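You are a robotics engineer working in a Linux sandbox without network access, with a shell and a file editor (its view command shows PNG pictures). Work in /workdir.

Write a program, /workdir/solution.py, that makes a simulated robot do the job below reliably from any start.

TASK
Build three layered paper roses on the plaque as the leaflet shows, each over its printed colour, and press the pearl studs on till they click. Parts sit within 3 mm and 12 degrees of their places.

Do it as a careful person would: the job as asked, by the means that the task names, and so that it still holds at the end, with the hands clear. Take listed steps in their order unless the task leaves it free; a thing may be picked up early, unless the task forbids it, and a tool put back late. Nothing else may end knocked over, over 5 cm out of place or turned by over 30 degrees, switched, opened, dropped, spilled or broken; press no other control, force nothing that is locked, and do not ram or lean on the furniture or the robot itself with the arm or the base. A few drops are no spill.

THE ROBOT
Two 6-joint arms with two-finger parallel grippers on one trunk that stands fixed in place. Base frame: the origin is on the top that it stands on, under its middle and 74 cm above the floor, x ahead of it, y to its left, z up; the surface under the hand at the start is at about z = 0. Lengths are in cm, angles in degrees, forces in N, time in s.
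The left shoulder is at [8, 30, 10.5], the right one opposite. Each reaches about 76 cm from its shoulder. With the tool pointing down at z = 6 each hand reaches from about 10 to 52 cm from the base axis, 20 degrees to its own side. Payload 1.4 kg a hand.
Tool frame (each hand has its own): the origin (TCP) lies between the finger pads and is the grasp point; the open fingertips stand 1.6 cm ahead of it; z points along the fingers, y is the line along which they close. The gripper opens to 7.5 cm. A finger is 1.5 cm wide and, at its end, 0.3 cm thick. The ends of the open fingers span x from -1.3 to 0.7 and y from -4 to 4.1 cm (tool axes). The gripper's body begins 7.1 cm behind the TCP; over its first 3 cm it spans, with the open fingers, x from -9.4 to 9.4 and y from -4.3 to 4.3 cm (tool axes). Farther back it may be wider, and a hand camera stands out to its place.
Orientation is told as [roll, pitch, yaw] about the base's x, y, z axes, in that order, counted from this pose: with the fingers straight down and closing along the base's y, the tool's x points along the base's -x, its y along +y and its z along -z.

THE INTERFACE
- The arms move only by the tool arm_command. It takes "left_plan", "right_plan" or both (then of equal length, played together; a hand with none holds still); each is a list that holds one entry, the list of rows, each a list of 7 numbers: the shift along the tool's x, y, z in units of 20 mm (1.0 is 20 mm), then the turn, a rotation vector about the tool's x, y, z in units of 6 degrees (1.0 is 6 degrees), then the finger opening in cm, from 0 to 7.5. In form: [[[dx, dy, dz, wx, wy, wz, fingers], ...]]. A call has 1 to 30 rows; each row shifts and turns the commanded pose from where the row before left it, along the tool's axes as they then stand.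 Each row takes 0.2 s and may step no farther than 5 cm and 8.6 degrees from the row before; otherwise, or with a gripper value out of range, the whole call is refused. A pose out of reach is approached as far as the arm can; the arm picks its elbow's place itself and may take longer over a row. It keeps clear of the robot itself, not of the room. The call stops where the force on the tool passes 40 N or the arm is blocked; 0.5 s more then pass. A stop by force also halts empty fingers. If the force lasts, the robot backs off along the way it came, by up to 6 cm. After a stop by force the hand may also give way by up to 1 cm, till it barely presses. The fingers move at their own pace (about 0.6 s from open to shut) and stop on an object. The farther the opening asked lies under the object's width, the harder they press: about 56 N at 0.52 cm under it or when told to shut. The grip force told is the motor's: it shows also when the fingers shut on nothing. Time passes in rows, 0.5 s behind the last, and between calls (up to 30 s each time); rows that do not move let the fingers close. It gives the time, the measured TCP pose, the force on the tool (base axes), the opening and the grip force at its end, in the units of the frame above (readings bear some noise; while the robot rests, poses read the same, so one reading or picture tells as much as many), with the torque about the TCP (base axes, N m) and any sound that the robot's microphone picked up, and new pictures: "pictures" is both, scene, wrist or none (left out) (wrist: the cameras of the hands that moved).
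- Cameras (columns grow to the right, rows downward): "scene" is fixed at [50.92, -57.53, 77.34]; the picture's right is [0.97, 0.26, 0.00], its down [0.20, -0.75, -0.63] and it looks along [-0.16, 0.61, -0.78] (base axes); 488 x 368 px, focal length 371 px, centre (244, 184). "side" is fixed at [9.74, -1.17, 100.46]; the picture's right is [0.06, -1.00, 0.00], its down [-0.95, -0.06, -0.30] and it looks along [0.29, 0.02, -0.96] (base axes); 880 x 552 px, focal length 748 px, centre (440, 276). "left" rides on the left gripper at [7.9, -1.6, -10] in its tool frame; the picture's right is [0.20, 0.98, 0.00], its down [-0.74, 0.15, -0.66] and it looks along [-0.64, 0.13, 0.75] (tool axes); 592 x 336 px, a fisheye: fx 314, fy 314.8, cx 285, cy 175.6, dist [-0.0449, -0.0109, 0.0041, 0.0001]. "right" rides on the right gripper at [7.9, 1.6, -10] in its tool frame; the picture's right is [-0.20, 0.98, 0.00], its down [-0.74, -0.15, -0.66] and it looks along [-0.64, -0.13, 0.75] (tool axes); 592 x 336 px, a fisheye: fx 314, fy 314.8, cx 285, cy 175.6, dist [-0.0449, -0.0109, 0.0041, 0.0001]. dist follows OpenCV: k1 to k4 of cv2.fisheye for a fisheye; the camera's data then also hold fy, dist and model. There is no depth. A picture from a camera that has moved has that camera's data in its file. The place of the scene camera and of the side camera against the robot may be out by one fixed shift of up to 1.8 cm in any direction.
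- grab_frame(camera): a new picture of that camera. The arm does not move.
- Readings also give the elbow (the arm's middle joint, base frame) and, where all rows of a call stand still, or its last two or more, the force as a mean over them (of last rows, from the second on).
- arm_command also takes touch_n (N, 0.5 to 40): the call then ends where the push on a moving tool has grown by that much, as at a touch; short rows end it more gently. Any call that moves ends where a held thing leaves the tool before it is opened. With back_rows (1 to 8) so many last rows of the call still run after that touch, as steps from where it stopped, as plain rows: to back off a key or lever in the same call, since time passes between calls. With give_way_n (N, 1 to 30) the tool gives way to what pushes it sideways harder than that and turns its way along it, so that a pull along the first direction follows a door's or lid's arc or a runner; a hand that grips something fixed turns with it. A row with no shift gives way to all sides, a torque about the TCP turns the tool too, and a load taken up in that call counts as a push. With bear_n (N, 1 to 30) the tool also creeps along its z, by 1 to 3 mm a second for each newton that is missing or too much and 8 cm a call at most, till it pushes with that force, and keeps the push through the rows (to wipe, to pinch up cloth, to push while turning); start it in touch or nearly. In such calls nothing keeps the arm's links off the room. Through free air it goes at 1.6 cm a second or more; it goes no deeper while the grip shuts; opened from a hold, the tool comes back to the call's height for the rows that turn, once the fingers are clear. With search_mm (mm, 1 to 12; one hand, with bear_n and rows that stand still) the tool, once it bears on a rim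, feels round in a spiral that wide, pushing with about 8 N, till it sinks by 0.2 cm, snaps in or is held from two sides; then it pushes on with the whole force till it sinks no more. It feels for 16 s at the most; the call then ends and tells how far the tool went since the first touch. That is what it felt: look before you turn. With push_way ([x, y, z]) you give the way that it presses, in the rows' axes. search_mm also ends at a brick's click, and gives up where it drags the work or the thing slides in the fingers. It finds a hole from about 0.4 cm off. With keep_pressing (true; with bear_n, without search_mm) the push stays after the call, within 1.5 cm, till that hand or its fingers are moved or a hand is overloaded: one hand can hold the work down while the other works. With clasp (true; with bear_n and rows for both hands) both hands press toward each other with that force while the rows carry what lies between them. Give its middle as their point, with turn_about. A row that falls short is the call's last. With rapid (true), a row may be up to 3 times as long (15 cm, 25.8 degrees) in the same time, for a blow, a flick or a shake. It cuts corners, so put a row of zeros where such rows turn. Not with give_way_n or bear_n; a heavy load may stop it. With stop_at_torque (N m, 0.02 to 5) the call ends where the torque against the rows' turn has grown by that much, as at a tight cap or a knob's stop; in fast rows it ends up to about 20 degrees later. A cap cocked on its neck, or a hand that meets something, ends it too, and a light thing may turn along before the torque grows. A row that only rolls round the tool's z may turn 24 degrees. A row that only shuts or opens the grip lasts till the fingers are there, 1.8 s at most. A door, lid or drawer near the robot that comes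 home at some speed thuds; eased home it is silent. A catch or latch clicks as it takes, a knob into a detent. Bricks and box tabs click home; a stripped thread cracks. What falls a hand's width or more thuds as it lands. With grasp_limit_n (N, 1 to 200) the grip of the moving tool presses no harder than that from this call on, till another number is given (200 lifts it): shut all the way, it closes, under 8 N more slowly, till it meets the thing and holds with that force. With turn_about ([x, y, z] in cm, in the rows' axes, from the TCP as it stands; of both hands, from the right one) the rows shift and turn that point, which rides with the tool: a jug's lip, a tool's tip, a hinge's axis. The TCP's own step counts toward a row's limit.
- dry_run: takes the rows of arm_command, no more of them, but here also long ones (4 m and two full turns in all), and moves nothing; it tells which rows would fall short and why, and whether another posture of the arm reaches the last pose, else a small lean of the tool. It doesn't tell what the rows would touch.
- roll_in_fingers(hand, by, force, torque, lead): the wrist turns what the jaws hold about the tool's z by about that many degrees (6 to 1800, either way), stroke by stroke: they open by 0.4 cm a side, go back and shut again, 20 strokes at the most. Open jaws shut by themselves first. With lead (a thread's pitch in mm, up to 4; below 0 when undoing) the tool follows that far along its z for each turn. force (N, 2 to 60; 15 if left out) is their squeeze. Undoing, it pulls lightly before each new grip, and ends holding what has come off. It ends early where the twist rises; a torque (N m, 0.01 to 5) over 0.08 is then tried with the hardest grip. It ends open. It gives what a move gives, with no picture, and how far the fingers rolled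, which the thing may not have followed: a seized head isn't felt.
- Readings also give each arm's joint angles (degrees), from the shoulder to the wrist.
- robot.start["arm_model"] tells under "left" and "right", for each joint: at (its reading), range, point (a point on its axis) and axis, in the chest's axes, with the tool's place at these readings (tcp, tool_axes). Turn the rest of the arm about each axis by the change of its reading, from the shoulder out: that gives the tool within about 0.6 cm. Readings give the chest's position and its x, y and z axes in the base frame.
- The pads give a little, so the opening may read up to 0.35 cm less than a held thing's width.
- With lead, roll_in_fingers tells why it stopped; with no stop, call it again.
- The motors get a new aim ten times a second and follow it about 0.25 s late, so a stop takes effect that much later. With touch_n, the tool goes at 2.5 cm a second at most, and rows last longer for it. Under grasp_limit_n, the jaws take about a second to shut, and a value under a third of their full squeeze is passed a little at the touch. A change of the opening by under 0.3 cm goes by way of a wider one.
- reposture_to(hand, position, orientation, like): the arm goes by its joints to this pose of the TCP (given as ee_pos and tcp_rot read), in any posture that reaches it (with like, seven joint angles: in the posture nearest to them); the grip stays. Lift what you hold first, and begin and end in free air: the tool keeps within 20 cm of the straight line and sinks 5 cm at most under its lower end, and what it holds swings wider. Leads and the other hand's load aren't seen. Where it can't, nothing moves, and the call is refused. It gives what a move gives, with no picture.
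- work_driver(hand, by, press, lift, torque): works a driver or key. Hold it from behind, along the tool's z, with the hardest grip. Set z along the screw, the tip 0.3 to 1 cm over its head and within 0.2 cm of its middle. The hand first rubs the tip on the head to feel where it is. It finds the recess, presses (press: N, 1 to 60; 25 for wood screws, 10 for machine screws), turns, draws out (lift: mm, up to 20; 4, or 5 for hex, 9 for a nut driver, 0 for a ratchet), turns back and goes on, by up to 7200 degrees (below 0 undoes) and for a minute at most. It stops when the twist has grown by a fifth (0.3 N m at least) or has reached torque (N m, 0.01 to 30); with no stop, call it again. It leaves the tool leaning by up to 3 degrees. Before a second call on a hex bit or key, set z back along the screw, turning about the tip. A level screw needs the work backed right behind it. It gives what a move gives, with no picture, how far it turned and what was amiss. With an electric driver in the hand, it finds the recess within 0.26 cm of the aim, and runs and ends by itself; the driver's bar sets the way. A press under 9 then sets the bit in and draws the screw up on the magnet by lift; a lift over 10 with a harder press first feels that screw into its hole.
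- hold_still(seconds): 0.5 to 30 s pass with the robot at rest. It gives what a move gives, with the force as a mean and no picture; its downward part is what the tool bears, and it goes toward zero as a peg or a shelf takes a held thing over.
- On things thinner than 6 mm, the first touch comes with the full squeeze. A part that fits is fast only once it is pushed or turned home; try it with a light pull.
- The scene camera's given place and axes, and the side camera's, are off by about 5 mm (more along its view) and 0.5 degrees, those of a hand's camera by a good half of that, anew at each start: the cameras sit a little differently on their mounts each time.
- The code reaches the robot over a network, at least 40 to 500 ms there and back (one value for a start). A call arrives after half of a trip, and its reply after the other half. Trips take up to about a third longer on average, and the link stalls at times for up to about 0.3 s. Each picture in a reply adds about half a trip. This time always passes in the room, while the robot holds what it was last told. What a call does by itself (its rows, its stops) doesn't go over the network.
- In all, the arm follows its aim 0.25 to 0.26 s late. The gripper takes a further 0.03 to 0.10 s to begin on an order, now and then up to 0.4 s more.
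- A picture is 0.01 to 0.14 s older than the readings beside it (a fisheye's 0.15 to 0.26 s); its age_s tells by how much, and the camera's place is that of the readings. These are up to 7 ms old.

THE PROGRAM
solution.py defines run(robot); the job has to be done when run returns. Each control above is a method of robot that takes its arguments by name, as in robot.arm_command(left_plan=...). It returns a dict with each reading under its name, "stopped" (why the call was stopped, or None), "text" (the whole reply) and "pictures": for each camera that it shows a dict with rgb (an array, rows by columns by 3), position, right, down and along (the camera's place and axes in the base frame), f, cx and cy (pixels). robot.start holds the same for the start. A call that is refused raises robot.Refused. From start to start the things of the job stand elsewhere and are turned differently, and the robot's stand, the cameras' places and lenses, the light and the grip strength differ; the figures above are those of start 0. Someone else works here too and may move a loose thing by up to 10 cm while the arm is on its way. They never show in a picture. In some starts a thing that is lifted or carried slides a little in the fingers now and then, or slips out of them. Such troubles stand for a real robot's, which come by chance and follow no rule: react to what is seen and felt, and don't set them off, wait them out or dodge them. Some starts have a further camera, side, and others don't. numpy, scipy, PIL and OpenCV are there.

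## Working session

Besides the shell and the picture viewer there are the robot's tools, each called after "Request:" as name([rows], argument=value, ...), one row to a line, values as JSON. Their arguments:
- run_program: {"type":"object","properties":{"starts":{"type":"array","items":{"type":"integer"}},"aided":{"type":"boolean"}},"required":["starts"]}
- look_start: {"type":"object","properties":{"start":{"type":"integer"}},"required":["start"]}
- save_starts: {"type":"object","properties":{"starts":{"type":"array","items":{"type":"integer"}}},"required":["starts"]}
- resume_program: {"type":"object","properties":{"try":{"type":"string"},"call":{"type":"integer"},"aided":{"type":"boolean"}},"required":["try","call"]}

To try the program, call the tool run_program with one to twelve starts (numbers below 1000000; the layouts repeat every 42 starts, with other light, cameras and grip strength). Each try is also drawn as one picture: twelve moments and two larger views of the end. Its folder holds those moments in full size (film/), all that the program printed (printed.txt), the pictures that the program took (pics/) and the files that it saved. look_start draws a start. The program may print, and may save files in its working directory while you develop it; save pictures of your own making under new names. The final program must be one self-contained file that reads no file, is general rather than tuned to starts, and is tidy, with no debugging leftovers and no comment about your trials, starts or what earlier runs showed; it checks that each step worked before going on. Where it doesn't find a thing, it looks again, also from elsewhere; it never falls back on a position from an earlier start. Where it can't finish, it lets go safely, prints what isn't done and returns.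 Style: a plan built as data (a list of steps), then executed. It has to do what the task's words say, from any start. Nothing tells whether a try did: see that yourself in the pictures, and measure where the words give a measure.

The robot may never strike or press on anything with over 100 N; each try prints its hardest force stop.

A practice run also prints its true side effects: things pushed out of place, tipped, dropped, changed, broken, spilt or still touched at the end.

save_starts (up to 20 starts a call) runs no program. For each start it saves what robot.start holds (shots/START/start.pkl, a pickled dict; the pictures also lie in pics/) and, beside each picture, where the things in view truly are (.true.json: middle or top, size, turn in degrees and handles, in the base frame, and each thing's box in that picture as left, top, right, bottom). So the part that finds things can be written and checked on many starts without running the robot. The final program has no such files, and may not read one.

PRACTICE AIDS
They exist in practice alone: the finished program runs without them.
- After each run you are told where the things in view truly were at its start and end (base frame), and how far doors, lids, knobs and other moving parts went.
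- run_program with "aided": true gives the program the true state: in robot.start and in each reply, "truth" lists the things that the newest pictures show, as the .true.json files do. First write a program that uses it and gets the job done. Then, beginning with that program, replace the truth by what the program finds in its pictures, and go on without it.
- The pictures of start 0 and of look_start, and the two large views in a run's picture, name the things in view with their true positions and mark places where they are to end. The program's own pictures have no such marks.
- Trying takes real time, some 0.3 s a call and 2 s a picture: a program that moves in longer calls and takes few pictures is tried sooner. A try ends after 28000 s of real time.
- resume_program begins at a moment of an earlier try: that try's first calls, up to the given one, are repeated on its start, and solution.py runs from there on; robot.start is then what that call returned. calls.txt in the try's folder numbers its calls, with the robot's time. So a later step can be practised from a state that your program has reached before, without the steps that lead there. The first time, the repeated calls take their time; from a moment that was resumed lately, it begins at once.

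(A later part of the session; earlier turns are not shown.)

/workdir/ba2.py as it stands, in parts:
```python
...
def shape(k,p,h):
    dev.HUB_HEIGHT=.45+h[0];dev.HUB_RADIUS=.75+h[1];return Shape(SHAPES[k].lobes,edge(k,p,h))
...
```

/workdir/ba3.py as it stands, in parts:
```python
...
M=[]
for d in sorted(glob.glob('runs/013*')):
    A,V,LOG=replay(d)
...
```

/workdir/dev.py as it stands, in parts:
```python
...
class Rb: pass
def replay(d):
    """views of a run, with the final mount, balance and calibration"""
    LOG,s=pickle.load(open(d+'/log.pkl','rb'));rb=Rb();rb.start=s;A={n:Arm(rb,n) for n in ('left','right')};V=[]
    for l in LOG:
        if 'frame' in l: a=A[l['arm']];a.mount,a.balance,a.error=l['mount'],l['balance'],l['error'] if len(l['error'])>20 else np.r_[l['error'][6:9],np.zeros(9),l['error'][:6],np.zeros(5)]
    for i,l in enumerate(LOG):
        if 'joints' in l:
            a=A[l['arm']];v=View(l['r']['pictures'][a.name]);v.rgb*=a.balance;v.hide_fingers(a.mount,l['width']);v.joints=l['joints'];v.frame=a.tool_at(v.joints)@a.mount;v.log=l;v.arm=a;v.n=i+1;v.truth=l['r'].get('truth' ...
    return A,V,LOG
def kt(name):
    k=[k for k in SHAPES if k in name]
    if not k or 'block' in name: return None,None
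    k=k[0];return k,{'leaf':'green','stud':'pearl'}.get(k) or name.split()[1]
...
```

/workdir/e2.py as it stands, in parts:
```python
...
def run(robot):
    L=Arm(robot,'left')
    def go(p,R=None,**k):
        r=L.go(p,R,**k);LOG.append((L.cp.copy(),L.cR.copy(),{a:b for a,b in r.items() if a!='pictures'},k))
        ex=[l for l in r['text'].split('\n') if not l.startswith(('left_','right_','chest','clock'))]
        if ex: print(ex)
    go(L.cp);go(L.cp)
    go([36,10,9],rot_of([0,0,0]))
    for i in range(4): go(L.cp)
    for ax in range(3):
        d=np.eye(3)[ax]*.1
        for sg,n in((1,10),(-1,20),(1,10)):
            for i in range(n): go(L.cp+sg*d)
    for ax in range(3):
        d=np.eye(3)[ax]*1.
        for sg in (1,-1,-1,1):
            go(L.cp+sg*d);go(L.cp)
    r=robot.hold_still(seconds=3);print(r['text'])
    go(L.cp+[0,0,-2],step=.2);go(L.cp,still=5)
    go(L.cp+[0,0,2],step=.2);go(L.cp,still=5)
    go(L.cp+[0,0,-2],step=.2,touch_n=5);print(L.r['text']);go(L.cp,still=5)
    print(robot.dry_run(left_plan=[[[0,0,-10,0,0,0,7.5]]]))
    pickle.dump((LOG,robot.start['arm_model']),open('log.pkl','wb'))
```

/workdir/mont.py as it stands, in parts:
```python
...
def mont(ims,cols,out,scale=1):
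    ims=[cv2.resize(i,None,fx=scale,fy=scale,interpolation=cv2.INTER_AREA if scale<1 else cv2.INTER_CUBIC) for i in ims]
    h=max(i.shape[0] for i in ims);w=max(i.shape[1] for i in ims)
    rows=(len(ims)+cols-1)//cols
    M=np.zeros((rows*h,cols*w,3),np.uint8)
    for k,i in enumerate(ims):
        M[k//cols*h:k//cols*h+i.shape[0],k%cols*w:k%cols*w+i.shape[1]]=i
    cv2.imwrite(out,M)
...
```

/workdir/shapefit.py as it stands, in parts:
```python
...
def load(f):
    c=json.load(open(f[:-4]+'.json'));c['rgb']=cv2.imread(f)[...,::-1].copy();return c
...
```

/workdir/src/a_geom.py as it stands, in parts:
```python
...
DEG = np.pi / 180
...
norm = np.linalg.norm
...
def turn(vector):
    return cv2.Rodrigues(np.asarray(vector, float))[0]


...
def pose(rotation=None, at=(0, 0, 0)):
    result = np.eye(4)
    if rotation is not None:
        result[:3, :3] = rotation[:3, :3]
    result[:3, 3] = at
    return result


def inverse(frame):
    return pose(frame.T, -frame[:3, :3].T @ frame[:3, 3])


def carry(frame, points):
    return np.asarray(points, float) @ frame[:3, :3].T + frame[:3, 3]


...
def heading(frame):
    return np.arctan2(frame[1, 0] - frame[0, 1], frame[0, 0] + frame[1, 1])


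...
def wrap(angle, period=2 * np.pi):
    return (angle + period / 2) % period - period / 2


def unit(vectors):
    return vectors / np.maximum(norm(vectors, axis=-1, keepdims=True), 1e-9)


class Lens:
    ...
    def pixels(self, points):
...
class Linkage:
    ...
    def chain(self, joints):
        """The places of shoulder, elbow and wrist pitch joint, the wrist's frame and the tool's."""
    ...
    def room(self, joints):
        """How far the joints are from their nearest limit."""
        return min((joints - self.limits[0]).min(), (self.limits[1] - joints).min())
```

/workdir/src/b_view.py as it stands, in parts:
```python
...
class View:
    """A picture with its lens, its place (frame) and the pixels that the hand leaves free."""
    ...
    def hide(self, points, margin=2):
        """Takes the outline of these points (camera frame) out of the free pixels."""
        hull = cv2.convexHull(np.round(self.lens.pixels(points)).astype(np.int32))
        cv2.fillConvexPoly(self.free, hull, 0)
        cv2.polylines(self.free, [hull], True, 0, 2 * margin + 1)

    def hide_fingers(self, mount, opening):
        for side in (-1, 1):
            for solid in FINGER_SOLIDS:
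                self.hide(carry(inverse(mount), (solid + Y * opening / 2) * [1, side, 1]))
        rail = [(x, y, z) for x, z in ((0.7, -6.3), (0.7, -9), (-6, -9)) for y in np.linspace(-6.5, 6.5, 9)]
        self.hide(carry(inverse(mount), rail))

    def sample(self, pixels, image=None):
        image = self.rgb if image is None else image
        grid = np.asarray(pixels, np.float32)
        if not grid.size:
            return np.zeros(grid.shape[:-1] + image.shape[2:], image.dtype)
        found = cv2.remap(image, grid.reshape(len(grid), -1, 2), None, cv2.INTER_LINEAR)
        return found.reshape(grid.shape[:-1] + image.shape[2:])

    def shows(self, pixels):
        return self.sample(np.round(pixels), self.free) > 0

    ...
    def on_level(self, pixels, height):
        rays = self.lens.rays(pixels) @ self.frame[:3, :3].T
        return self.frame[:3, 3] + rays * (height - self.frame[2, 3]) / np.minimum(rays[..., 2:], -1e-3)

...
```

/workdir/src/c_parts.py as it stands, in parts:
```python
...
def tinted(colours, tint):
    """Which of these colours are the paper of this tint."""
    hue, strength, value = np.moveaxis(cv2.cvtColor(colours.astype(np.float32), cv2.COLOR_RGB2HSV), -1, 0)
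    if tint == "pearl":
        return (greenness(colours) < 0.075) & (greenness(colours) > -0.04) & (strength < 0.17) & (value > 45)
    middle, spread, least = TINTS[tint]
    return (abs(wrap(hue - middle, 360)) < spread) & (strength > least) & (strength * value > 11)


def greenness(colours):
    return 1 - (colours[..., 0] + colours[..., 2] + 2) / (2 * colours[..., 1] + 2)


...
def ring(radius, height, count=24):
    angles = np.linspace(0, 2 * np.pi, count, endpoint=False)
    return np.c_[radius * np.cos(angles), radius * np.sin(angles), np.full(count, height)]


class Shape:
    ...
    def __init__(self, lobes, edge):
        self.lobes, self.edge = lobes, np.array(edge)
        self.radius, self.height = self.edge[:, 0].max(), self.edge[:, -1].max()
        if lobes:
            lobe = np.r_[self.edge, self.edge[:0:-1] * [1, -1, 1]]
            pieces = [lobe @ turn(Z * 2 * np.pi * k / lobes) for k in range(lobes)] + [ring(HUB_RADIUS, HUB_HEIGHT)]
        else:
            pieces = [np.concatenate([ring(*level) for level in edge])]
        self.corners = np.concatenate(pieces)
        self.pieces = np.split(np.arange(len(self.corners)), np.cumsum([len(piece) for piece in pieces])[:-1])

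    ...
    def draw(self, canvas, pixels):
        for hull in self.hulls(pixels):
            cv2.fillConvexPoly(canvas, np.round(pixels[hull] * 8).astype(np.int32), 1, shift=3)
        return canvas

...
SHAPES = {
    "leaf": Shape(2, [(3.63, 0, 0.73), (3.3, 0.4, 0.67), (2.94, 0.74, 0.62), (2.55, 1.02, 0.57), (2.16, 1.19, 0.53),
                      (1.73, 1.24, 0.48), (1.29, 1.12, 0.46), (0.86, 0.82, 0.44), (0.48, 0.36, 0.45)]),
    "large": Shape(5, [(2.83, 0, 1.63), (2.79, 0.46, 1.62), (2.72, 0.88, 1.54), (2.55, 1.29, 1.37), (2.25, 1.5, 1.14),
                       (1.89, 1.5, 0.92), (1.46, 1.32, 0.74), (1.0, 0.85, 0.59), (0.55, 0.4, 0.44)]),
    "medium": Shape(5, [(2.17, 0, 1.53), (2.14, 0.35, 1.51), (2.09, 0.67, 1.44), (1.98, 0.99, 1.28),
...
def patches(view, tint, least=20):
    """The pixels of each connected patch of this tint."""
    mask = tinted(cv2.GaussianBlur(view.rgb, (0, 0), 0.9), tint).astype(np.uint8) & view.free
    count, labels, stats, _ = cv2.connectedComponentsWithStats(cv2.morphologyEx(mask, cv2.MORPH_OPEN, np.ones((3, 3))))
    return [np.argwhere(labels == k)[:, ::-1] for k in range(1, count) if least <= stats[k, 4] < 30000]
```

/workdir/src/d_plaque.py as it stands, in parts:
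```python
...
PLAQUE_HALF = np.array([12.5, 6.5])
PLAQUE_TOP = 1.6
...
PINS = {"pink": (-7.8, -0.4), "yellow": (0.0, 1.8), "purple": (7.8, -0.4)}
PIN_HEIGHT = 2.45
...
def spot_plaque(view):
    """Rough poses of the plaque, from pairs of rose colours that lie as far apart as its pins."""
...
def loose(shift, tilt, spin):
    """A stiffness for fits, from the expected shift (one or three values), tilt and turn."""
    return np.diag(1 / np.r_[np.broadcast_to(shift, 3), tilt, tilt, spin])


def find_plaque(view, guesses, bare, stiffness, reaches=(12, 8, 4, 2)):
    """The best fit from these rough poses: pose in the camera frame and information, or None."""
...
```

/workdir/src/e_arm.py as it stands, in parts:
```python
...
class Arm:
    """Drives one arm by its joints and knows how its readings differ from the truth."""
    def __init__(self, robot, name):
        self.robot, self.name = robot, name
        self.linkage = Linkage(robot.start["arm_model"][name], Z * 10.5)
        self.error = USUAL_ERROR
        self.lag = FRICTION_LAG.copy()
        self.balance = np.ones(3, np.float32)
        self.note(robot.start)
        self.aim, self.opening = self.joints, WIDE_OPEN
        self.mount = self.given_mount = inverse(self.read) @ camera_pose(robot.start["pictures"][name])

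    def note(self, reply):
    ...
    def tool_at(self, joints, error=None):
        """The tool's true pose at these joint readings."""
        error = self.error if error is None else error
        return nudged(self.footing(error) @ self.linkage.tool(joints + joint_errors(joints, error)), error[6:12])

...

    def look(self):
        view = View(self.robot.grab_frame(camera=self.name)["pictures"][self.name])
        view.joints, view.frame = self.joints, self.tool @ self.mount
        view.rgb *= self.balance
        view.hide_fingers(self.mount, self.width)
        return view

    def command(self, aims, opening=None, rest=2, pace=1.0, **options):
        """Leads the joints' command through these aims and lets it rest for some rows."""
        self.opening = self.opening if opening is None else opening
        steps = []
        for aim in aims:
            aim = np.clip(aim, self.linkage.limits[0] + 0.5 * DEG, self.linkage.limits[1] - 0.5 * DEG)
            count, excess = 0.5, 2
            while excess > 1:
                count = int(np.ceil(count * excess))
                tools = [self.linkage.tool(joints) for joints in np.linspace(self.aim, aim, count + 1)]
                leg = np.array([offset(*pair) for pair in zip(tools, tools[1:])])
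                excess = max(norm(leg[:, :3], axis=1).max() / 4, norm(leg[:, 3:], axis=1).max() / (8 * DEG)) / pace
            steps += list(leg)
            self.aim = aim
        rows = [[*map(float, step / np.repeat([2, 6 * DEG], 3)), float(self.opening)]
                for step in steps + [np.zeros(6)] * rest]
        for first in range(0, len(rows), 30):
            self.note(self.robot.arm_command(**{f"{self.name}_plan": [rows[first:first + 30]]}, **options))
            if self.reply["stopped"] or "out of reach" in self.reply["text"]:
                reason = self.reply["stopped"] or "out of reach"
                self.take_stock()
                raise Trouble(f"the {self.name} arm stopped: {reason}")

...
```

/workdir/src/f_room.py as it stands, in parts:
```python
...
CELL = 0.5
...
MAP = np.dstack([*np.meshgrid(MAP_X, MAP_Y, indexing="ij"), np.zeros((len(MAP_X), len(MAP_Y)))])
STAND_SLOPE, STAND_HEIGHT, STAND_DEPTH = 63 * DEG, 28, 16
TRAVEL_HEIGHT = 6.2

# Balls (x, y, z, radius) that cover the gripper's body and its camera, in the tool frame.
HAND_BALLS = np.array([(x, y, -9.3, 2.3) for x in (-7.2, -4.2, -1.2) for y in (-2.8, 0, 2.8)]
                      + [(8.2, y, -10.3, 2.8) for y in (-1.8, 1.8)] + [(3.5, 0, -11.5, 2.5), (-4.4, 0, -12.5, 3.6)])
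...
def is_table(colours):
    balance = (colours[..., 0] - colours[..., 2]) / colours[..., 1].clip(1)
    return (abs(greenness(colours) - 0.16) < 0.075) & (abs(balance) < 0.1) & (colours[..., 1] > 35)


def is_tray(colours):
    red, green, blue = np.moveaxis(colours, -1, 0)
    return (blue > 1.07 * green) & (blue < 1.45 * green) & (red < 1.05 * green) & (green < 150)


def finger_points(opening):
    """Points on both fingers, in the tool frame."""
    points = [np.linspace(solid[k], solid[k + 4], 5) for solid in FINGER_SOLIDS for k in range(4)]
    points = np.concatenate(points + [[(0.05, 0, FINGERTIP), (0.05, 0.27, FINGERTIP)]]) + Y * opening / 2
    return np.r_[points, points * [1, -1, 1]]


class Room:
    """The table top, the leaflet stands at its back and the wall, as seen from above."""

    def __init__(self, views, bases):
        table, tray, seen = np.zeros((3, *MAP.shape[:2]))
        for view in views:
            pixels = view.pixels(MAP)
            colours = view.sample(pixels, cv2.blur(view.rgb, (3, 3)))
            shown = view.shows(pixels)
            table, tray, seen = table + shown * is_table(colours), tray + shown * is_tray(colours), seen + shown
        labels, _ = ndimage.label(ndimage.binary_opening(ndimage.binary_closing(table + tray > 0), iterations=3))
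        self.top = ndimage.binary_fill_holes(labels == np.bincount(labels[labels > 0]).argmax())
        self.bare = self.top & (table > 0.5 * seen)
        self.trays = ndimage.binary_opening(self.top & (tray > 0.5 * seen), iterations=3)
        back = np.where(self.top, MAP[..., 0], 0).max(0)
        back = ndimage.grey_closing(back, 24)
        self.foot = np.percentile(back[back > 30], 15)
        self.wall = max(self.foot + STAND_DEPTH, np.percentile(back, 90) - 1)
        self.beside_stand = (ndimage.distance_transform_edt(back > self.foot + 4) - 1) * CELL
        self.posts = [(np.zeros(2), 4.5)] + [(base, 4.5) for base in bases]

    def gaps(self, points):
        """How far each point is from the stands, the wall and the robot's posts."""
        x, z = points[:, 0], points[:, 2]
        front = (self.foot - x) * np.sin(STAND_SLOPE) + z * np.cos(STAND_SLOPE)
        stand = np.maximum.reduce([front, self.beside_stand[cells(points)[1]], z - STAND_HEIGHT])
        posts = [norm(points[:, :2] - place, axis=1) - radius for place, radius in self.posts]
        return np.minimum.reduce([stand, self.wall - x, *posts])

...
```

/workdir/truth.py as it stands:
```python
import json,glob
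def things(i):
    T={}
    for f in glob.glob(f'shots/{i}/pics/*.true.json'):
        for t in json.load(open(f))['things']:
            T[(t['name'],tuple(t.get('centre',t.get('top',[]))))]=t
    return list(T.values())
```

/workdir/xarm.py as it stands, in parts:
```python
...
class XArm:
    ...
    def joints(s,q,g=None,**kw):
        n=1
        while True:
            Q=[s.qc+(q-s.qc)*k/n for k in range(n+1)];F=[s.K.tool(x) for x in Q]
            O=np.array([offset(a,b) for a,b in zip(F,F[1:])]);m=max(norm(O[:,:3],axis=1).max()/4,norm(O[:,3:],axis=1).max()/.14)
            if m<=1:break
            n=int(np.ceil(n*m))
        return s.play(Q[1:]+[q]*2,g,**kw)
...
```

View /workdir/tmp/m.png

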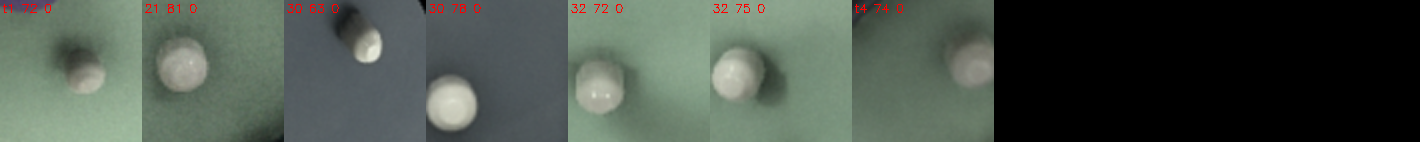

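```bash
cd /workdir && cat > t10.py <<'E'
from dev import *
from truth import things
for i in range(40):
    for t in things(i):
        if t['tilt']>4: print(i,t['name'][:12],t['centre'],t['tilt'],end='; ')
T=[]
for d in sorted(glob.glob('runs/013_start30')):
    A,V,LOG=replay(d)
    for v in V:
        for t in v.truth:
            if 'stud' not in t['name']: continue
            c=carry(inverse(v.frame),t['centre']);p=v.lens.pixels(c)
            if v.shows(p[None,None])[0,0] and (t['tilt']>20 or norm(c)<24):
                im=cv2.resize(cv2.getRectSubPix(v.rgb.clip(0,255).astype(np.uint8)[...,::-1].copy(),(91,91),tuple(np.round(p))),(273,273),interpolation=cv2.INTER_CUBIC)
                cv2.putText(im,'%s %d %d'%(t['centre'],v.n,t['tilt']),(2,12),0,.4,(0,0,255));T.append(im)
mont(T,6,'tmp/m.png')
E
rm tmp/m.png; python t10.py
```

```text
0 large purple [20.2, 35.1, 1.0] 12; 2 paper leaf p [49.0, 12.9, 0.5] 9; 3 medium yello [21.9, -41.1, 0.9] 10; 4 large purple [49.7, 12.6, 0.9] 11; 5 large yellow [48.6, 28.2, 1.3] 5; 8 large purple [29.8, 26.1, 1.3] 5; 10 medium pink  [49.2, -40.0, 0.9] 13; 11 medium pink  [23.4, -24.6, 1.2] 6; 11 large purple [43.1, 32.6, 0.9] 10; 12 large purple [32.8, 52.4, 1.0] 11; 13 paper leaf p [13.1, 12.9, 0.5] 10; 14 small purple [46.8, -29.2, 0.7] 9; 16 medium purpl [39.6, -32.7, 1.2] 5; 16 small purple [46.7, -14.0, 0.7] 8; 18 large yellow [24.8, 29.4, 1.0] 11; 19 medium pink  [37.7, -11.0, 0.9] 12; 20 pearl stud [36.8, -25.1, 0.8] 8; 22 large purple [26.4, 28.2, 1.3] 5; 23 medium yello [16.0, -11.4, 0.9] 11; 26 large yellow [54.8, 21.6, 1.0] 13; 28 large yellow [40.8, 22.4, 0.9] 9; 28 small yellow [24.4, -29.0, 0.7] 7; 29 medium purpl [21.0, -31.8, 0.9] 10; 30 small yellow [25.3, -9.0, 0.7] 6; 30 pearl stud [53.5, -26.7, 0.8] 151; 31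 large yellow [54.8, 34.3, 1.0] 12; 32 medium yello [50.6, -61.1, 0.9] 11; 33 large yellow [52.4, 41.6, 1.0] 12; 33 pearl stud [42.0, -11.5, 1.2] 5; 33 pearl stud [36.0, -30.2, 0.8] 9; 34 medium pink  [16.7, -49.4, 0.9] 13; 34 medium purpl [35.5, -65.2, 0.9] 10; 35 small yellow [21.2, -5.0, 0.7] 7; 36 large purple [18.6, 37.6, 1.3] 6; 39 small pink p [21.5, -18.2, 0.7] 9; 39 large purple [14.0, 41.4, 1.0] 11; 
```

View /workdir/tmp/m.png

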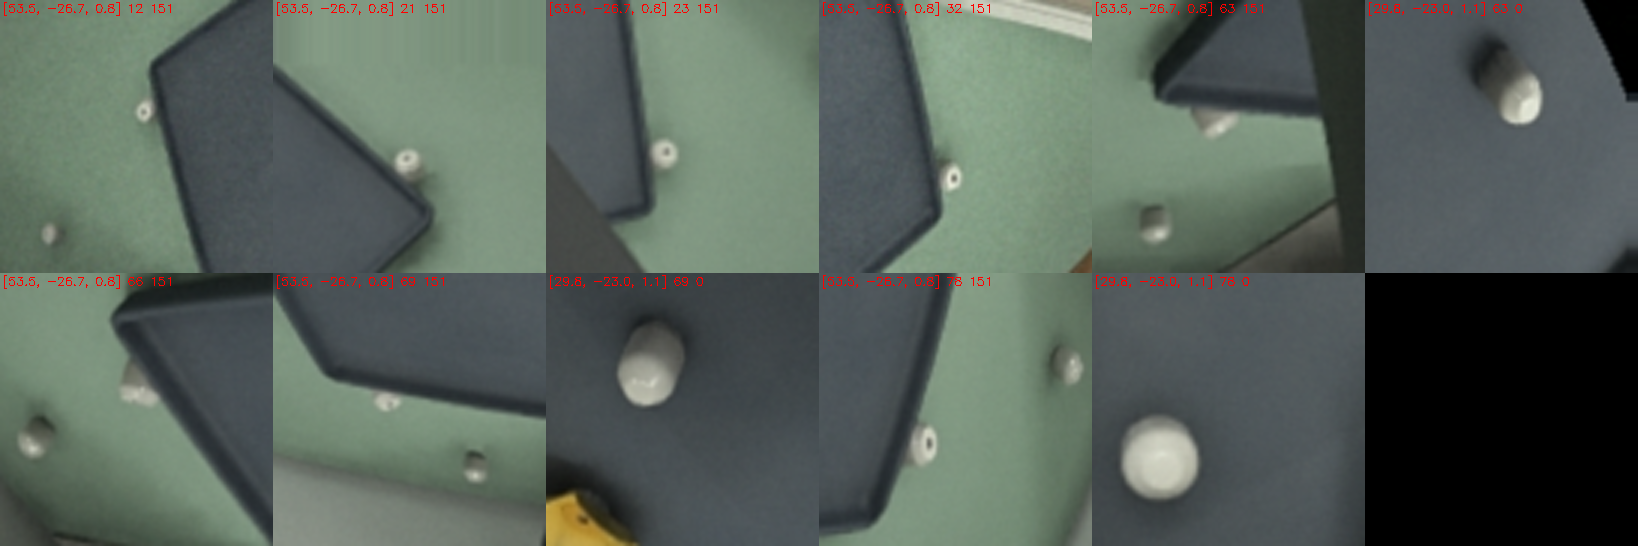

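```bash
cd /workdir && cat > t10.py <<'E'
from dev import *
T=[]
for d in sorted(glob.glob('runs/013*')):
    A,V,LOG=replay(d);V=V[:12];room=Room(V,[a.linkage.base for a in A.values()])
    im=np.zeros(MAP.shape);W=np.zeros(MAP.shape[:2])+1e-30
    for v in V:
        p=v.pixels(MAP+Z*.6);w=v.shows(p)/norm(MAP-v.frame[:3,3],axis=2)**12;im+=v.sample(p)*w[...,None];W+=w
    im=np.ascontiguousarray(cv2.resize((255*(im/W[...,None]/255)**.7).clip(0,255).astype(np.uint8)[...,::-1],None,fx=2,fy=2))
    for m,c in ((room.top,(0,255,255)),(room.trays,(0,0,255))):
        cv2.drawContours(im,cv2.findContours(cv2.resize(m.astype(np.uint8),None,fx=2,fy=2),1,1)[0],-1,c,1)
    cv2.line(im,(0,int((room.foot+8)*4)),(720,int((room.foot+8)*4)),(255,0,0))
    print(d,[np.round(np.r_[np.array(cv2.minAreaRect(c)[1])*CELL,cv2.minAreaRect(c)[2]],1) for c in cv2.findContours(room.trays.astype(np.uint8),0,1)[0]])
    T.append(im[::-1,::-1])
mont(T,2,'tmp/m.png')
E
rm tmp/m.png; python t10.py
```

```text
runs/013_start1 []
runs/013_start19 []
runs/013_start21 [array([ 2.1,  2.1, 45. ])]
runs/013_start30 []
runs/013_start32 []
runs/013_start4 []
```

View /workdir/tmp/m.png

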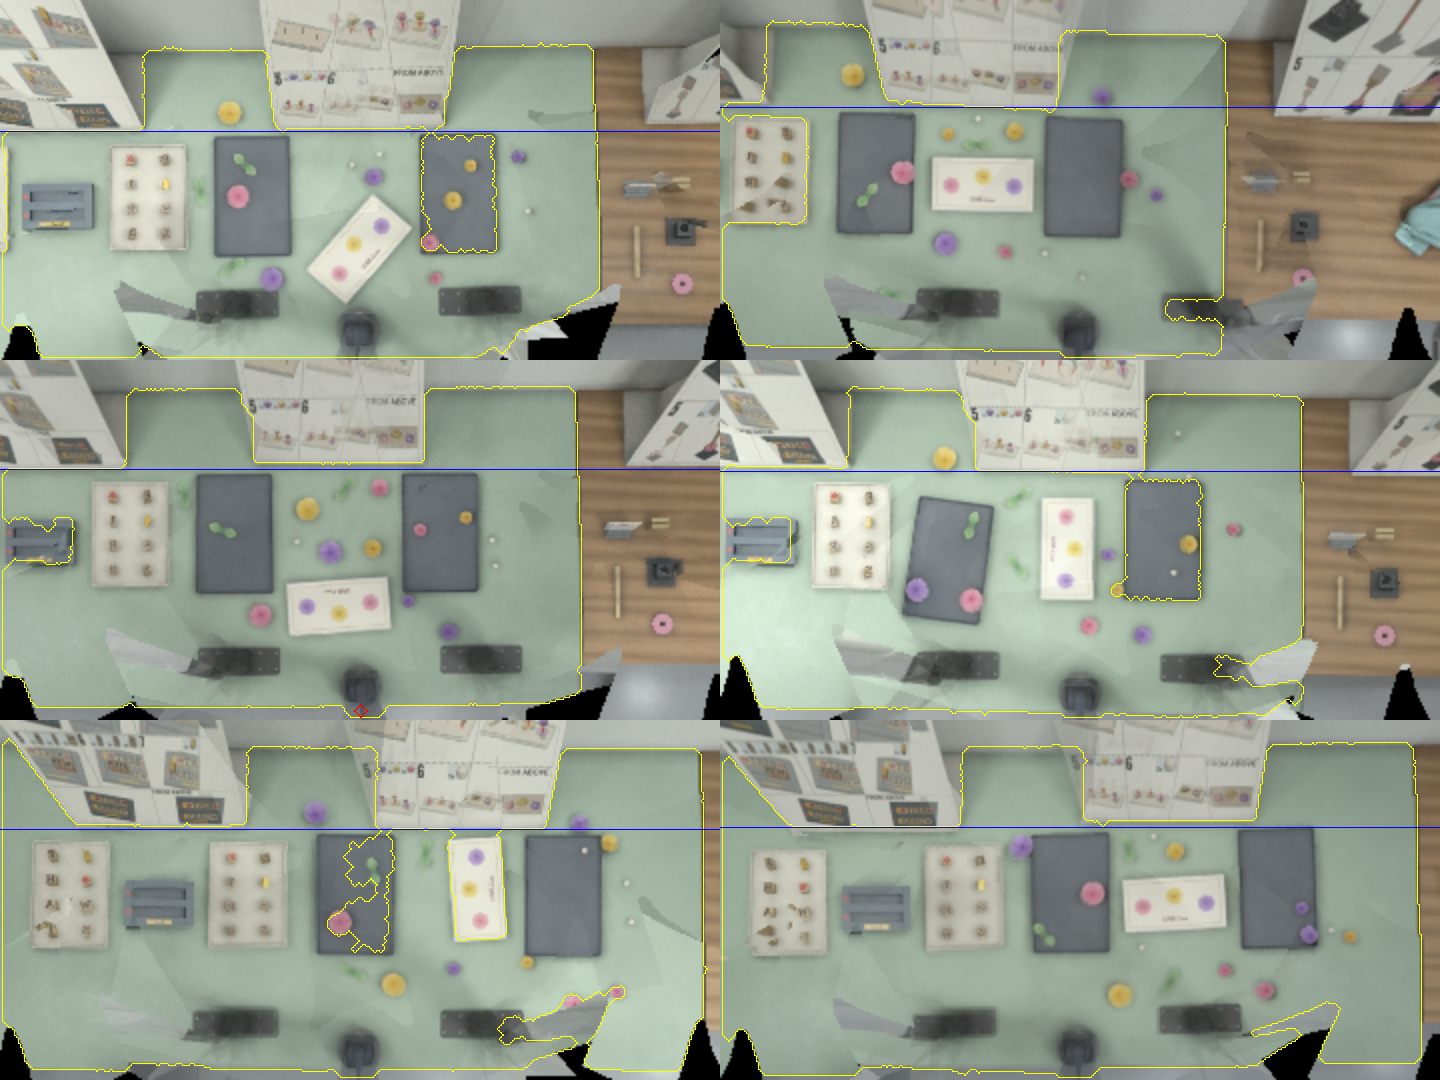

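```bash
cd /workdir && cat > t10.py <<'E'
from dev import *
for d,pt in (('1',[(30,26),(30,-28)]),('19',[(45,52),(35,0)]),('21',[(27,30),(25,-20)]),('30',[(30,33),(40,-18)]),('32',[(40,5),(30,-50)]),('4',[(42,2),(40,-50)])):
    A,V,LOG=replay('runs/013_start'+d)
    C=[]
    for v in V:
        p=v.pixels(np.c_[pt,[0,0]])[None]
        C+=list(v.sample(p,cv2.blur(v.rgb,(5,5)))[v.shows(p)])
    C=np.array(C);C=C[C[:,1]<120];print(d,np.percentile(C[:,1],[10,50,90]),np.percentile(C[:,0]/C[:,1],[10,50,90]),np.percentile(C[:,2]/C[:,1],[10,50,90]),is_tray(C).mean())
E
python t10.py; grep -n "is_tray" src/*.py
```

```text
1 [ 72.981  89.113 110.145] [0.919 0.925 0.933] [1.025 1.048 1.061] 0.0
19 [66.482 71.545 79.459] [0.91  0.923 0.941] [1.034 1.056 1.065] 0.058823529411764705
21 [61.367 71.088 79.678] [0.906 0.919 0.93 ] [1.052 1.059 1.067] 0.08695652173913043
30 [ 87.742  96.227 109.845] [0.903 0.911 0.915] [1.043 1.053 1.061] 0.0
32 [68.308 78.994 88.146] [0.898 0.908 0.915] [1.045 1.062 1.072] 0.2
4 [62.119 74.516 81.613] [0.908 0.921 0.935] [1.042 1.059 1.075] 0.25
src/f_room.py:26:def is_tray(colours):
src/f_room.py:47:            table, tray, seen = table + shown * is_table(colours), tray + shown * is_tray(colours), seen + shown
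```

```bash
cd /workdir && python - <<'E'
s=open('src/c_parts.py').read()
s=s.replace('''        return (greenness(colours) < 0.075) & (greenness(colours) > -0.04) & (strength < 0.17) & (value > 45)
''','''        warm = colours[..., 0] > 0.96 * colours[..., 2]
        return warm & (abs(greenness(colours) - 0.022) < 0.062) & (strength < 0.18) & (value > 45)
''')
open('src/c_parts.py','w').write(s)
s=open('src/b_view.py').read()
s=s.replace('''    def sample(self''','''    def hide_arm(self, base, places):
        """Hides an arm's links, given by the places of its joints."""
        line = np.concatenate([np.linspace(*pair, 9) for pair in zip([[*base, 3], *places], places)])
        ball = 4.6 * unit(np.array(list(itertools.product((-1, 0, 1), repeat=3))))
        for middle in carry(inverse(self.frame), line):
            if middle[2] > 2 and norm(middle) > 6:
                self.hide(middle + ball)

    def sample(self''')
open('src/b_view.py','w').write(s)
s=open('src/f_room.py').read()
s=s.replace('''    return (blue > 1.07 * green) & (blue < 1.45 * green) & (red < 1.05 * green) & (green < 150)''',
'''    return (blue > 1.07 * red) & (blue < 1.45 * red) & (blue > 0.98 * green) & (red < green) & (green < 150)''')
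s=s.replace("TRAVEL_HEIGHT = 6.2\n","TRAVEL_HEIGHT = 6.2\nTRAY_FLOOR, TRAY_RIM = 0.4, 1.2\n")
s=s.replace('''def finger_points''','''def rectangle(half, height):
    corners = np.array([(1, 1), (1, -1), (-1, -1), (-1, 1), (1, 1)]) * half
    line = np.concatenate([np.linspace(a, b, int(norm(a - b) / 0.2)) for a, b in zip(corners, corners[1:])])
    return np.c_[line, np.full(len(line), height)]


def outside(frame, half, points):
    """How far points lie outside of a rectangle; below zero within it."""
    return (abs(carry(inverse(frame), points)[..., :2]) - half).max(-1)


def find_trays(mask):
    """The pose and the half size of each tray on the map."""
    trays = []
    labels, count = ndimage.label(ndimage.binary_opening(mask, np.ones((5, 5))))
    for label in range(1, count + 1):
        middle, size, angle = cv2.minAreaRect(MAP[labels == label][:, :2].astype(np.float32))
        if min(size) > 15:
            trays.append((pose(turn(Z * angle * DEG), [*middle, 0]), np.array(size) / 2))
    return trays


def finger_points''')
a=s.index("    def __init__(self, views, bases):");b=s.index("        back = np.where")
s=s[:a]+'''    def __init__(self, views, bases, plaque):
        table, tray, seen = np.zeros((3, *MAP.shape[:2]))
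        for view in views:
            pixels = view.pixels(MAP + Z * 0.6)
            colours = view.sample(pixels, cv2.blur(view.rgb, (3, 3)))
            shown = view.shows(pixels) * (view.frame[2, 3] / norm(MAP - view.frame[:3, 3], axis=2)) ** 4
            table, tray, seen = table + shown * is_table(colours), tray + shown * is_tray(colours), seen + shown
        labels, _ = ndimage.label(ndimage.binary_opening(ndimage.binary_closing(table + tray > 0), iterations=3))
        self.top = ndimage.binary_fill_holes(labels == np.bincount(labels[labels > 0]).argmax())
        self.plaque, self.trays = plaque, find_trays(self.top & (tray > 0.5 * seen))
        known = [outside(*box, MAP) < 1 for box in self.trays + [(plaque, PLAQUE_HALF)]]
        self.cluttered = ndimage.binary_opening((table < 0.3 * seen) & ~np.any(known, 0), np.ones((12, 12)))
'''+s[b:]
s=s.replace('''    def gaps(self''','''    def floor(self, place):
        """The height of what a thing at this place lies on."""
        if outside(self.plaque, PLAQUE_HALF, place) < 0:
            return PLAQUE_TOP
        return TRAY_FLOOR if any(outside(*tray, place) < -0.25 for tray in self.trays) else 0.0

    def from_edges(self, places):
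        """How far places are from the nearest edge of a tray or of the plaque."""
        return np.min([abs(outside(*box, places)) for box in self.trays + [(self.plaque, PLAQUE_HALF)]], axis=0)

    def edges(self):
        """Points on the low things that stand on the table."""
        rims = [carry(frame, rectangle(half - inset, TRAY_RIM)) for frame, half in self.trays for inset in (0.1, 0.5)]
        others = MAP[self.cluttered & ~ndimage.binary_erosion(self.cluttered)] + Z * 2
        pins = carry(self.plaque, [(*pin, PIN_HEIGHT) for pin in PINS.values()])
        return np.concatenate([*rims, others, pins, carry(self.plaque, rectangle(PLAQUE_HALF, 0))])

    def gaps(self''')
open('src/f_room.py','w').write(s)
s=open('src/e_arm.py').read()
a=s.index("    def look(self):");b=s.index("    def command(")
s=s[:a]+'''    def snap(self):
        """A raw picture, with the readings that belong to it."""
        view = View(self.robot.grab_frame(camera=self.name)["pictures"][self.name])
        view.arm, view.joints, view.width, view.partner_joints = self, self.joints, self.width, self.partner.joints
        return view

    def develop(self, view):
        """Gives a raw picture its true place and colours, and hides the robot in it."""
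        view.frame = self.tool_at(view.joints) @ self.mount
        view.rgb *= self.balance
        view.hide_fingers(self.mount, view.width)
        view.hide_arm(self.linkage.base, self.linkage.chain(view.joints)[0][:2])
        places, _, tool = self.partner.linkage.chain(view.partner_joints)
        view.hide_arm(self.partner.linkage.base, [*places, carry(tool, -3 * Z)])
        return view

    def look(self):
        return self.develop(self.snap())

'''+s[b:]
s=s.replace("        self.robot, self.name = robot, name\n","        self.robot, self.name, self.partner = robot, name, None\n")
open('src/e_arm.py','w').write(s)
s=open('dev.py').read()
a=s.index("def replay(d):");b=s.index("def kt(")
s=s[:a]+'''def replay(d,want=None):
    """views of a run, with the final mount, balance and calibration"""
    LOG,s=pickle.load(open(d+'/log.pkl','rb'));rb=Rb();rb.start=s;A={n:Arm(rb,n) for n in ('left','right')};V=[]
    A['left'].partner,A['right'].partner=A['right'],A['left']
    for l in LOG:
        if 'frame' in l: a=A[l['arm']];a.mount,a.balance,a.error=l['mount'],l['balance'],l['error'] if len(l['error'])>20 else np.r_[l['error'][6:9],np.zeros(9),l['error'][:6],np.zeros(5)]
    for i,l in enumerate(LOG):
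        if 'left_ee_pos' in l['r']: last=l['r']
        if 'joints' in l and (want is None or want(i+1)):
            a=A[l['arm']];a.partner.note(last);v=View(l['r']['pictures'][a.name]);v.joints,v.width,v.partner_joints=l['joints'],l['width'],a.partner.joints;a.develop(v);v.log=l;v.arm=a;v.n=i+1;v.truth=l['r'].get('truth',[]);V.append(v)
    return A,V,LOG
def plaque_of(V):
    for v in V[12:]+V:
        f=find_plaque(v,spot_plaque(v),PINS,loose(2,.07,.1))
        if f: P=v.frame@f[0];return pose(turn(Z*heading(P)),[*P[:2,3],PLAQUE_TOP])
'''+s[b:]
open('dev.py','w').write(s)
E
cat > src/g_spot.py <<'E'


# ---------------------------------------------------------------- finding loose parts

KINDS = {"green": ["leaf"], "pearl": ["stud"], **{colour: ["large", "medium", "small"] for colour in PINS}}


class Part:
    """A loose part as it was last seen; worth tells how good that look was."""

    def __init__(self, kind, tint, frame, worth):
        self.kind, self.tint, self.frame, self.worth = kind, tint, frame, worth
        self.shape = SHAPES[kind]

    @property
    def place(self):
        return self.frame[:3, 3]


def silhouette(view, shape, frame):
    pixels = np.clip(view.pixels(carry(frame, shape.corners)), -500, 1000)
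    return shape.draw(np.zeros_like(view.free), pixels)


def centroid(mask):
    moments = cv2.moments(mask, True)
    return np.array([moments["m10"], moments["m01"]]) / max(moments["m00"], 1)


def overlay(view, mask, shape, frame):
    """Slides a shape over its floor till it covers the mask; gives how well it does, and its pose."""
    level, goal = carry(frame, Z * shape.height / 2)[2], centroid(mask)
    drawn = silhouette(view, shape, frame) & view.free
    for _ in range(2):
        if drawn.any():
            frame = pose(at=view.on_level(goal, level) - view.on_level(centroid(drawn), level)) @ frame
            drawn = silhouette(view, shape, frame) & view.free
    return cv2.countNonZero(drawn & mask) / cv2.countNonZero(drawn | mask), frame


def surroundings(view, place, radius):
    """The share of a ring around this place that shows table or tray."""
    pixels = view.pixels(ring(radius, 0, 36) + place)[None]
    colours = view.sample(pixels)
    return ((is_table(colours) | is_tray(colours)) & view.shows(pixels)).sum() / max(view.shows(pixels).sum(), 12)


def recognise(view, room, patch, tint):
    """The part that this patch of one tint shows, or None."""
    middle = view.on_level(patch.mean(0), 1.0)
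    distance = norm(middle - view.frame[:3, 3])
    if distance > 52 or view.frame[2, 3] < 0.45 * distance:
        return None
    mask = np.zeros_like(view.free)
    mask[patch[:, 1], patch[:, 0]] = 1
    floor, fits = room.floor(middle), []
    for kind in KINDS[tint]:
        shape = SHAPES[kind]
        frames = [pose(turn(Z * angle), [*middle[:2], floor]) for angle in np.arange(0, shape.period, 12 * DEG)]
        if 0.3 < len(patch) / max(cv2.countNonZero(silhouette(view, shape, frames[0])), 1) < 2.2:
            fits += [(*overlay(view, mask, shape, frame), kind) for frame in frames]
    overlap, frame, kind = max(fits, key=lambda fit: fit[0], default=(0, None, None))
    if overlap < (0.4 if tint == "pearl" else 0.55):
        return None
    shown = view.shows(view.pixels(carry(frame, SHAPES[kind].corners))).mean()
    around = surroundings(view, carry(frame, Z * 0.6), SHAPES[kind].radius + 0.9)
    if shown < 0.5 or around < 0.45:
        return None
    part = Part(kind, tint, frame, overlap * shown ** 2 * np.sqrt(around / max(distance, 20)))
    part.info = (overlap, shown, around, distance)
    return part


def spot_parts(view, room):
    """All parts that lie on the table or in the trays in this view."""
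    parts = [recognise(view, room, patch, tint) for tint in KINDS for patch in patches(view, tint)]
    return [part for part in parts if part]
E
python - <<'E'
s=open('/workdir/src/c_parts.py').read()
s=s.replace("        if lobes:\n            lobe =","        self.period = 2 * np.pi / (lobes or 36)\n        if lobes:\n            lobe =")
open('/workdir/src/c_parts.py','w').write(s)
E
cat > t10.py <<'E'
from dev import *
np.set_printoptions(precision=2)
for d in sorted(glob.glob('runs/013*')):
    A,V,LOG=replay(d);P=plaque_of(V);V=V[:12];t0=time.time();room=Room(V,[a.linkage.base for a in A.values()],P)
    TH=list({(t['name'],tuple(t['centre'])):t for v in V for t in v.truth}.values());pl=[t for t in TH if 'plaque' in t['name']][0];Wd=P@inverse(pose(turn(Z*pl['yaw']*DEG),[*pl['centre'][:2],PLAQUE_TOP]))
    D=[(v.n,p) for v in V for p in spot_parts(v,room)];print(d,'%.1fs'%(time.time()-t0),[2*h for f,h in room.trays],room.foot,room.wall);out=[]
    for t in TH:
        k,c=kt(t['name'])
        if not k: continue
        w=carry(Wd,t['centre']);m=[(n,p) for n,p in D if norm((p.place-w)[:2])<2.5 and p.tint==c];D=[x for x in D if x not in m]
        if not m: print('   MISS',t['name'],t['centre']);continue
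        b=max(m,key=lambda x:x[1].worth)[1];out.append('%s%d/%d:%.1f,%.0f,%.2f'%(k[:2],sum(p.kind==k for n,p in m),len(m),norm((b.place-w)[:2]),wrap(heading(b.frame)-t['yaw']*DEG,b.shape.period)/DEG,b.worth)+('' if b.kind==k else 'WRONG'))
    print('   ',' '.join(out))
    for n,p in D: print('   FALSE',n,p.kind,p.tint,p.place,np.array(p.info),round(p.worth,2))
E
python t10.py
```

```text
runs/013_start1 3.6s [array([19., 30.]), array([18.5, 29.5])] 49.0 68.5
    le3/3:0.4,-4,0.12 la2/2:0.6,6,0.15 me5/5:0.3,3,0.14 sm4/4:0.4,1,0.12 le2/2:0.5,3,0.10 la2/2:0.5,1,0.14 me3/3:0.5,2,0.14 sm2/2:0.5,3,0.14 le2/2:0.6,3,0.11 la4/4:0.4,-1,0.12 me3/3:0.4,-21,0.12 sm1/1:0.8,9,0.11 st2/2:0.4,4,0.09 st2/2:0.4,0,0.10 st3/3:0.3,-0,0.09
   FALSE 14 stud pearl [-5.21 -1.35 -0.  ] [ 0.44  1.    0.89 43.33] 0.06
   FALSE 19 stud pearl [  9.82 -38.53   0.  ] [ 0.45  1.    0.53 49.54] 0.05
   FALSE 27 stud pearl [-5.23  1.66  0.  ] [ 0.47  1.    0.92 44.29] 0.07
runs/013_start19 2.9s [array([30., 19.]), array([19., 30.])] 55.0 74.0
   MISS large yellow petal layer [61.7, 57.2, 0.8]
    le2/2:0.8,0,0.11 la1/1:0.3,0,0.13 me3/3:1.2,-5,0.14 sm5/5:0.2,-17,0.12 le1/1:0.6,-3,0.07 me3/3:0.2,-3,0.13 sm2/2:0.3,34,0.13 le1/1:0.2,4,0.11 la2/3:0.2,10,0.13 me1/1:1.5,19,0.11 sm3/3:1.1,-33,0.12 st2/2:0.4,1,0.09 st3/3:0.7,-2,0.12 st4/4:0.8,4,0.10
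runs/013_start21 3.4s [array([18.5, 29.5]), array([18.5, 29. ])] 55.0 73.0
    le2/2:0.5,-5,0.10 la3/4:0.5,-1,0.13 me3/3:0.7,-3,0.13 sm3/3:0.4,7,0.14 le2/2:0.4,2,0.11 la2/3:0.2,1,0.12 me2/3:0.5,2,0.14 sm1/1:0.8,0,0.14 le4/4:0.2,-1,0.12 la1/2:0.3,-2,0.13 me5/6:0.2,-36,0.12 sm4/4:0.2,20,0.12 st3/3:0.6,-4,0.11 st2/2:0.6,2,0.12 st3/3:0.3,4,0.12
   FALSE 14 stud pearl [13.61 10.89  1.6 ] [ 0.52  0.8   0.78 46.91] 0.04
   FALSE 19 stud pearl [  9.38 -38.97  -0.  ] [ 0.45  1.    0.5  49.95] 0.05
   FALSE 27 stud pearl [-4.38  1.21  0.  ] [ 0.47  1.    0.58 43.05] 0.06
   FALSE 27 stud pearl [ 1.06 -5.56  0.  ] [ 0.41  1.    0.78 43.28] 0.06
runs/013_start30 3.1s [array([18.98, 30.08]), array([19. , 29.5])] 53.5 72.5
    le3/3:0.2,5,0.12 la2/2:0.4,3,0.13 me4/4:0.1,-3,0.13 sm2/2:1.0,-36,0.11 le1/1:0.3,4,0.11 la2/2:0.3,-11,0.13 me2/2:0.7,-13,0.14 sm4/4:0.3,27,0.14 le4/4:0.2,-3,0.12 la2/2:0.6,-2,0.14 me5/5:0.6,-2,0.12 sm3/3:0.3,13,0.12 st2/2:0.5,4,0.11 st3/3:0.4,2,0.14 st1/1:0.3,4,0.06
   FALSE 21 large yellow [ 35.06 -57.38  -0.  ] [ 0.79  0.64  0.79 47.08] 0.04
   FALSE 27 stud pearl [-6.47  1.5   0.  ] [ 0.45  1.    0.58 43.88] 0.05
   FALSE 27 stud pearl [-3.58 -5.15  0.  ] [ 0.47  1.    0.89 43.97] 0.07
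   FALSE 27 stud pearl [ 0.06 -5.19  0.  ] [ 0.45  1.    0.64 43.47] 0.05
runs/013_start32 2.4s [array([19., 30.]), array([19., 30.])] 54.5 73.5
    le3/3:0.3,-1,0.11 la3/3:1.0,-1,0.14 me0/1:0.7,4,0.06WRONG sm2/2:1.2,-29,0.12 le4/4:0.5,-6,0.12 la3/3:0.5,-1,0.14 me2/2:0.9,-4,0.13 sm2/2:0.7,7,0.13 le2/2:0.6,-6,0.11 la1/1:0.7,27,0.12 me1/1:0.5,12,0.12 sm4/4:0.5,10,0.11 st1/1:0.9,5,0.10 st2/2:1.3,3,0.09 st1/1:0.8,-2,0.14
   FALSE 6 stud pearl [ 8.77 39.83  0.  ] [ 0.43  1.    0.62 50.79] 0.05
   FALSE 10 stud pearl [ 9.69 21.91  0.  ] [ 0.4   1.    0.69 51.84] 0.05
   FALSE 12 stud pearl [-1.18  5.38  0.  ] [ 0.45  1.    0.67 50.04] 0.05
   FALSE 12 stud pearl [ 9.61 21.47  0.  ] [ 0.51  1.    0.61 50.05] 0.06
   FALSE 27 stud pearl [-5.67  1.36  0.  ] [ 0.44  1.    0.83 44.72] 0.06
runs/013_start4 2.9s [array([19.5, 29.5]), array([19. , 29.5])] 55.5 74.5
    le3/3:0.5,-2,0.12 la3/3:0.2,-2,0.15 me1/2:1.1,-12,0.13 sm2/2:0.6,1,0.12 le4/4:0.2,4,0.12 la4/4:0.4,2,0.14 me1/1:0.6,-3,0.13 sm2/2:0.9,-8,0.13 le3/3:0.2,-1,0.13 la1/1:0.9,-24,0.13 me1/1:1.3,-20,0.13 sm3/3:0.8,-19,0.14 st2/2:1.4,-4,0.11 st5/5:0.3,2,0.10 st2/2:0.2,2,0.08
   FALSE 6 stud pearl [53.31 69.91  0.  ] [ 0.41  0.66  0.7  50.7 ] 0.02
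   FALSE 8 medium purple [48.66 15.79  0.  ] [ 0.87  0.61  1.   48.72] 0.05
   FALSE 12 stud pearl [ 9.61 22.68 -0.  ] [ 0.45  1.    0.53 49.16] 0.05
   FALSE 14 stud pearl [ 9.43 21.43  0.  ] [ 0.56  1.    0.58 49.37] 0.06
   FALSE 27 stud pearl [-5.08  1.93  0.  ] [ 0.44  1.    0.69 44.56] 0.05
```

```bash
cd /workdir && cat > t11.py <<'E'
from dev import *
np.set_printoptions(precision=1)
for d in sorted(glob.glob('runs/01[0-4]*')):
    if not os.path.exists(d+'/log.pkl'): continue
    try: A,V,LOG=replay(d,lambda n:0)
    except Exception as e: continue
    for l in LOG:
        t=l['r']['text']
        if 'body' in t or 'out of reach' in t:
            a=A['left' if 'left_plan' in l['kw'] else 'right'];a.note(l['r']);B=carry(a.read,HAND_BALLS[:,:3])
            print(d[5:],a.joints/DEG,'own %.1f pole %.1f'%((norm(B[:,:2]-a.linkage.base,axis=1)-HAND_BALLS[:,3]).min(),(norm(B[:,:2],axis=1)-HAND_BALLS[:,3]).min()),[x[:150] for x in t.split('\n') if 'body' in x or 'out of reach' in x])
E
python t11.py | head -20; grep -l dry_run *.py; grep -h -i -m3 "fall short\|would" runs/00*/printed.txt | cut -c1-250 | head -5
```

```text
013_start1 [ 16.7 -23.5 128.6  85.8   3.2  79.2] own 8.5 pole 25.9 ["left hand out of reach, approached as far as the arm can: row 9 (row 9: the arm would meet the robot's body; short by 0.7 cm and 1.0 degrees)"]
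013_start4 [-45.3 -30.2 139.7  77.   19.6 105.6] own 7.4 pole 34.3 ["right hand out of reach, approached as far as the arm can: row 18 (row 18: the arm would meet the robot's body; short by 2.5 cm and 0.0 degrees)"]
013_start4 [-42.7 -30.  139.5  77.3  19.6 105.4] own 7.4 pole 34.0 ["right hand out of reach, approached as far as the arm can: row 1 (row 1: the arm would meet the robot's body; short by 0.9 cm and 5.0 degrees)"]
e2.py
{'stopped': None, 'text': 'left hand would fall short: row 1 (row 1: joint 4 at its end (1 is at the shoulder); short by 13.6 cm and 0.0 degrees; no clear posture reaches the last pose from here; it does with the tool turned by [-21.0, -21.0, 0.0] de
```

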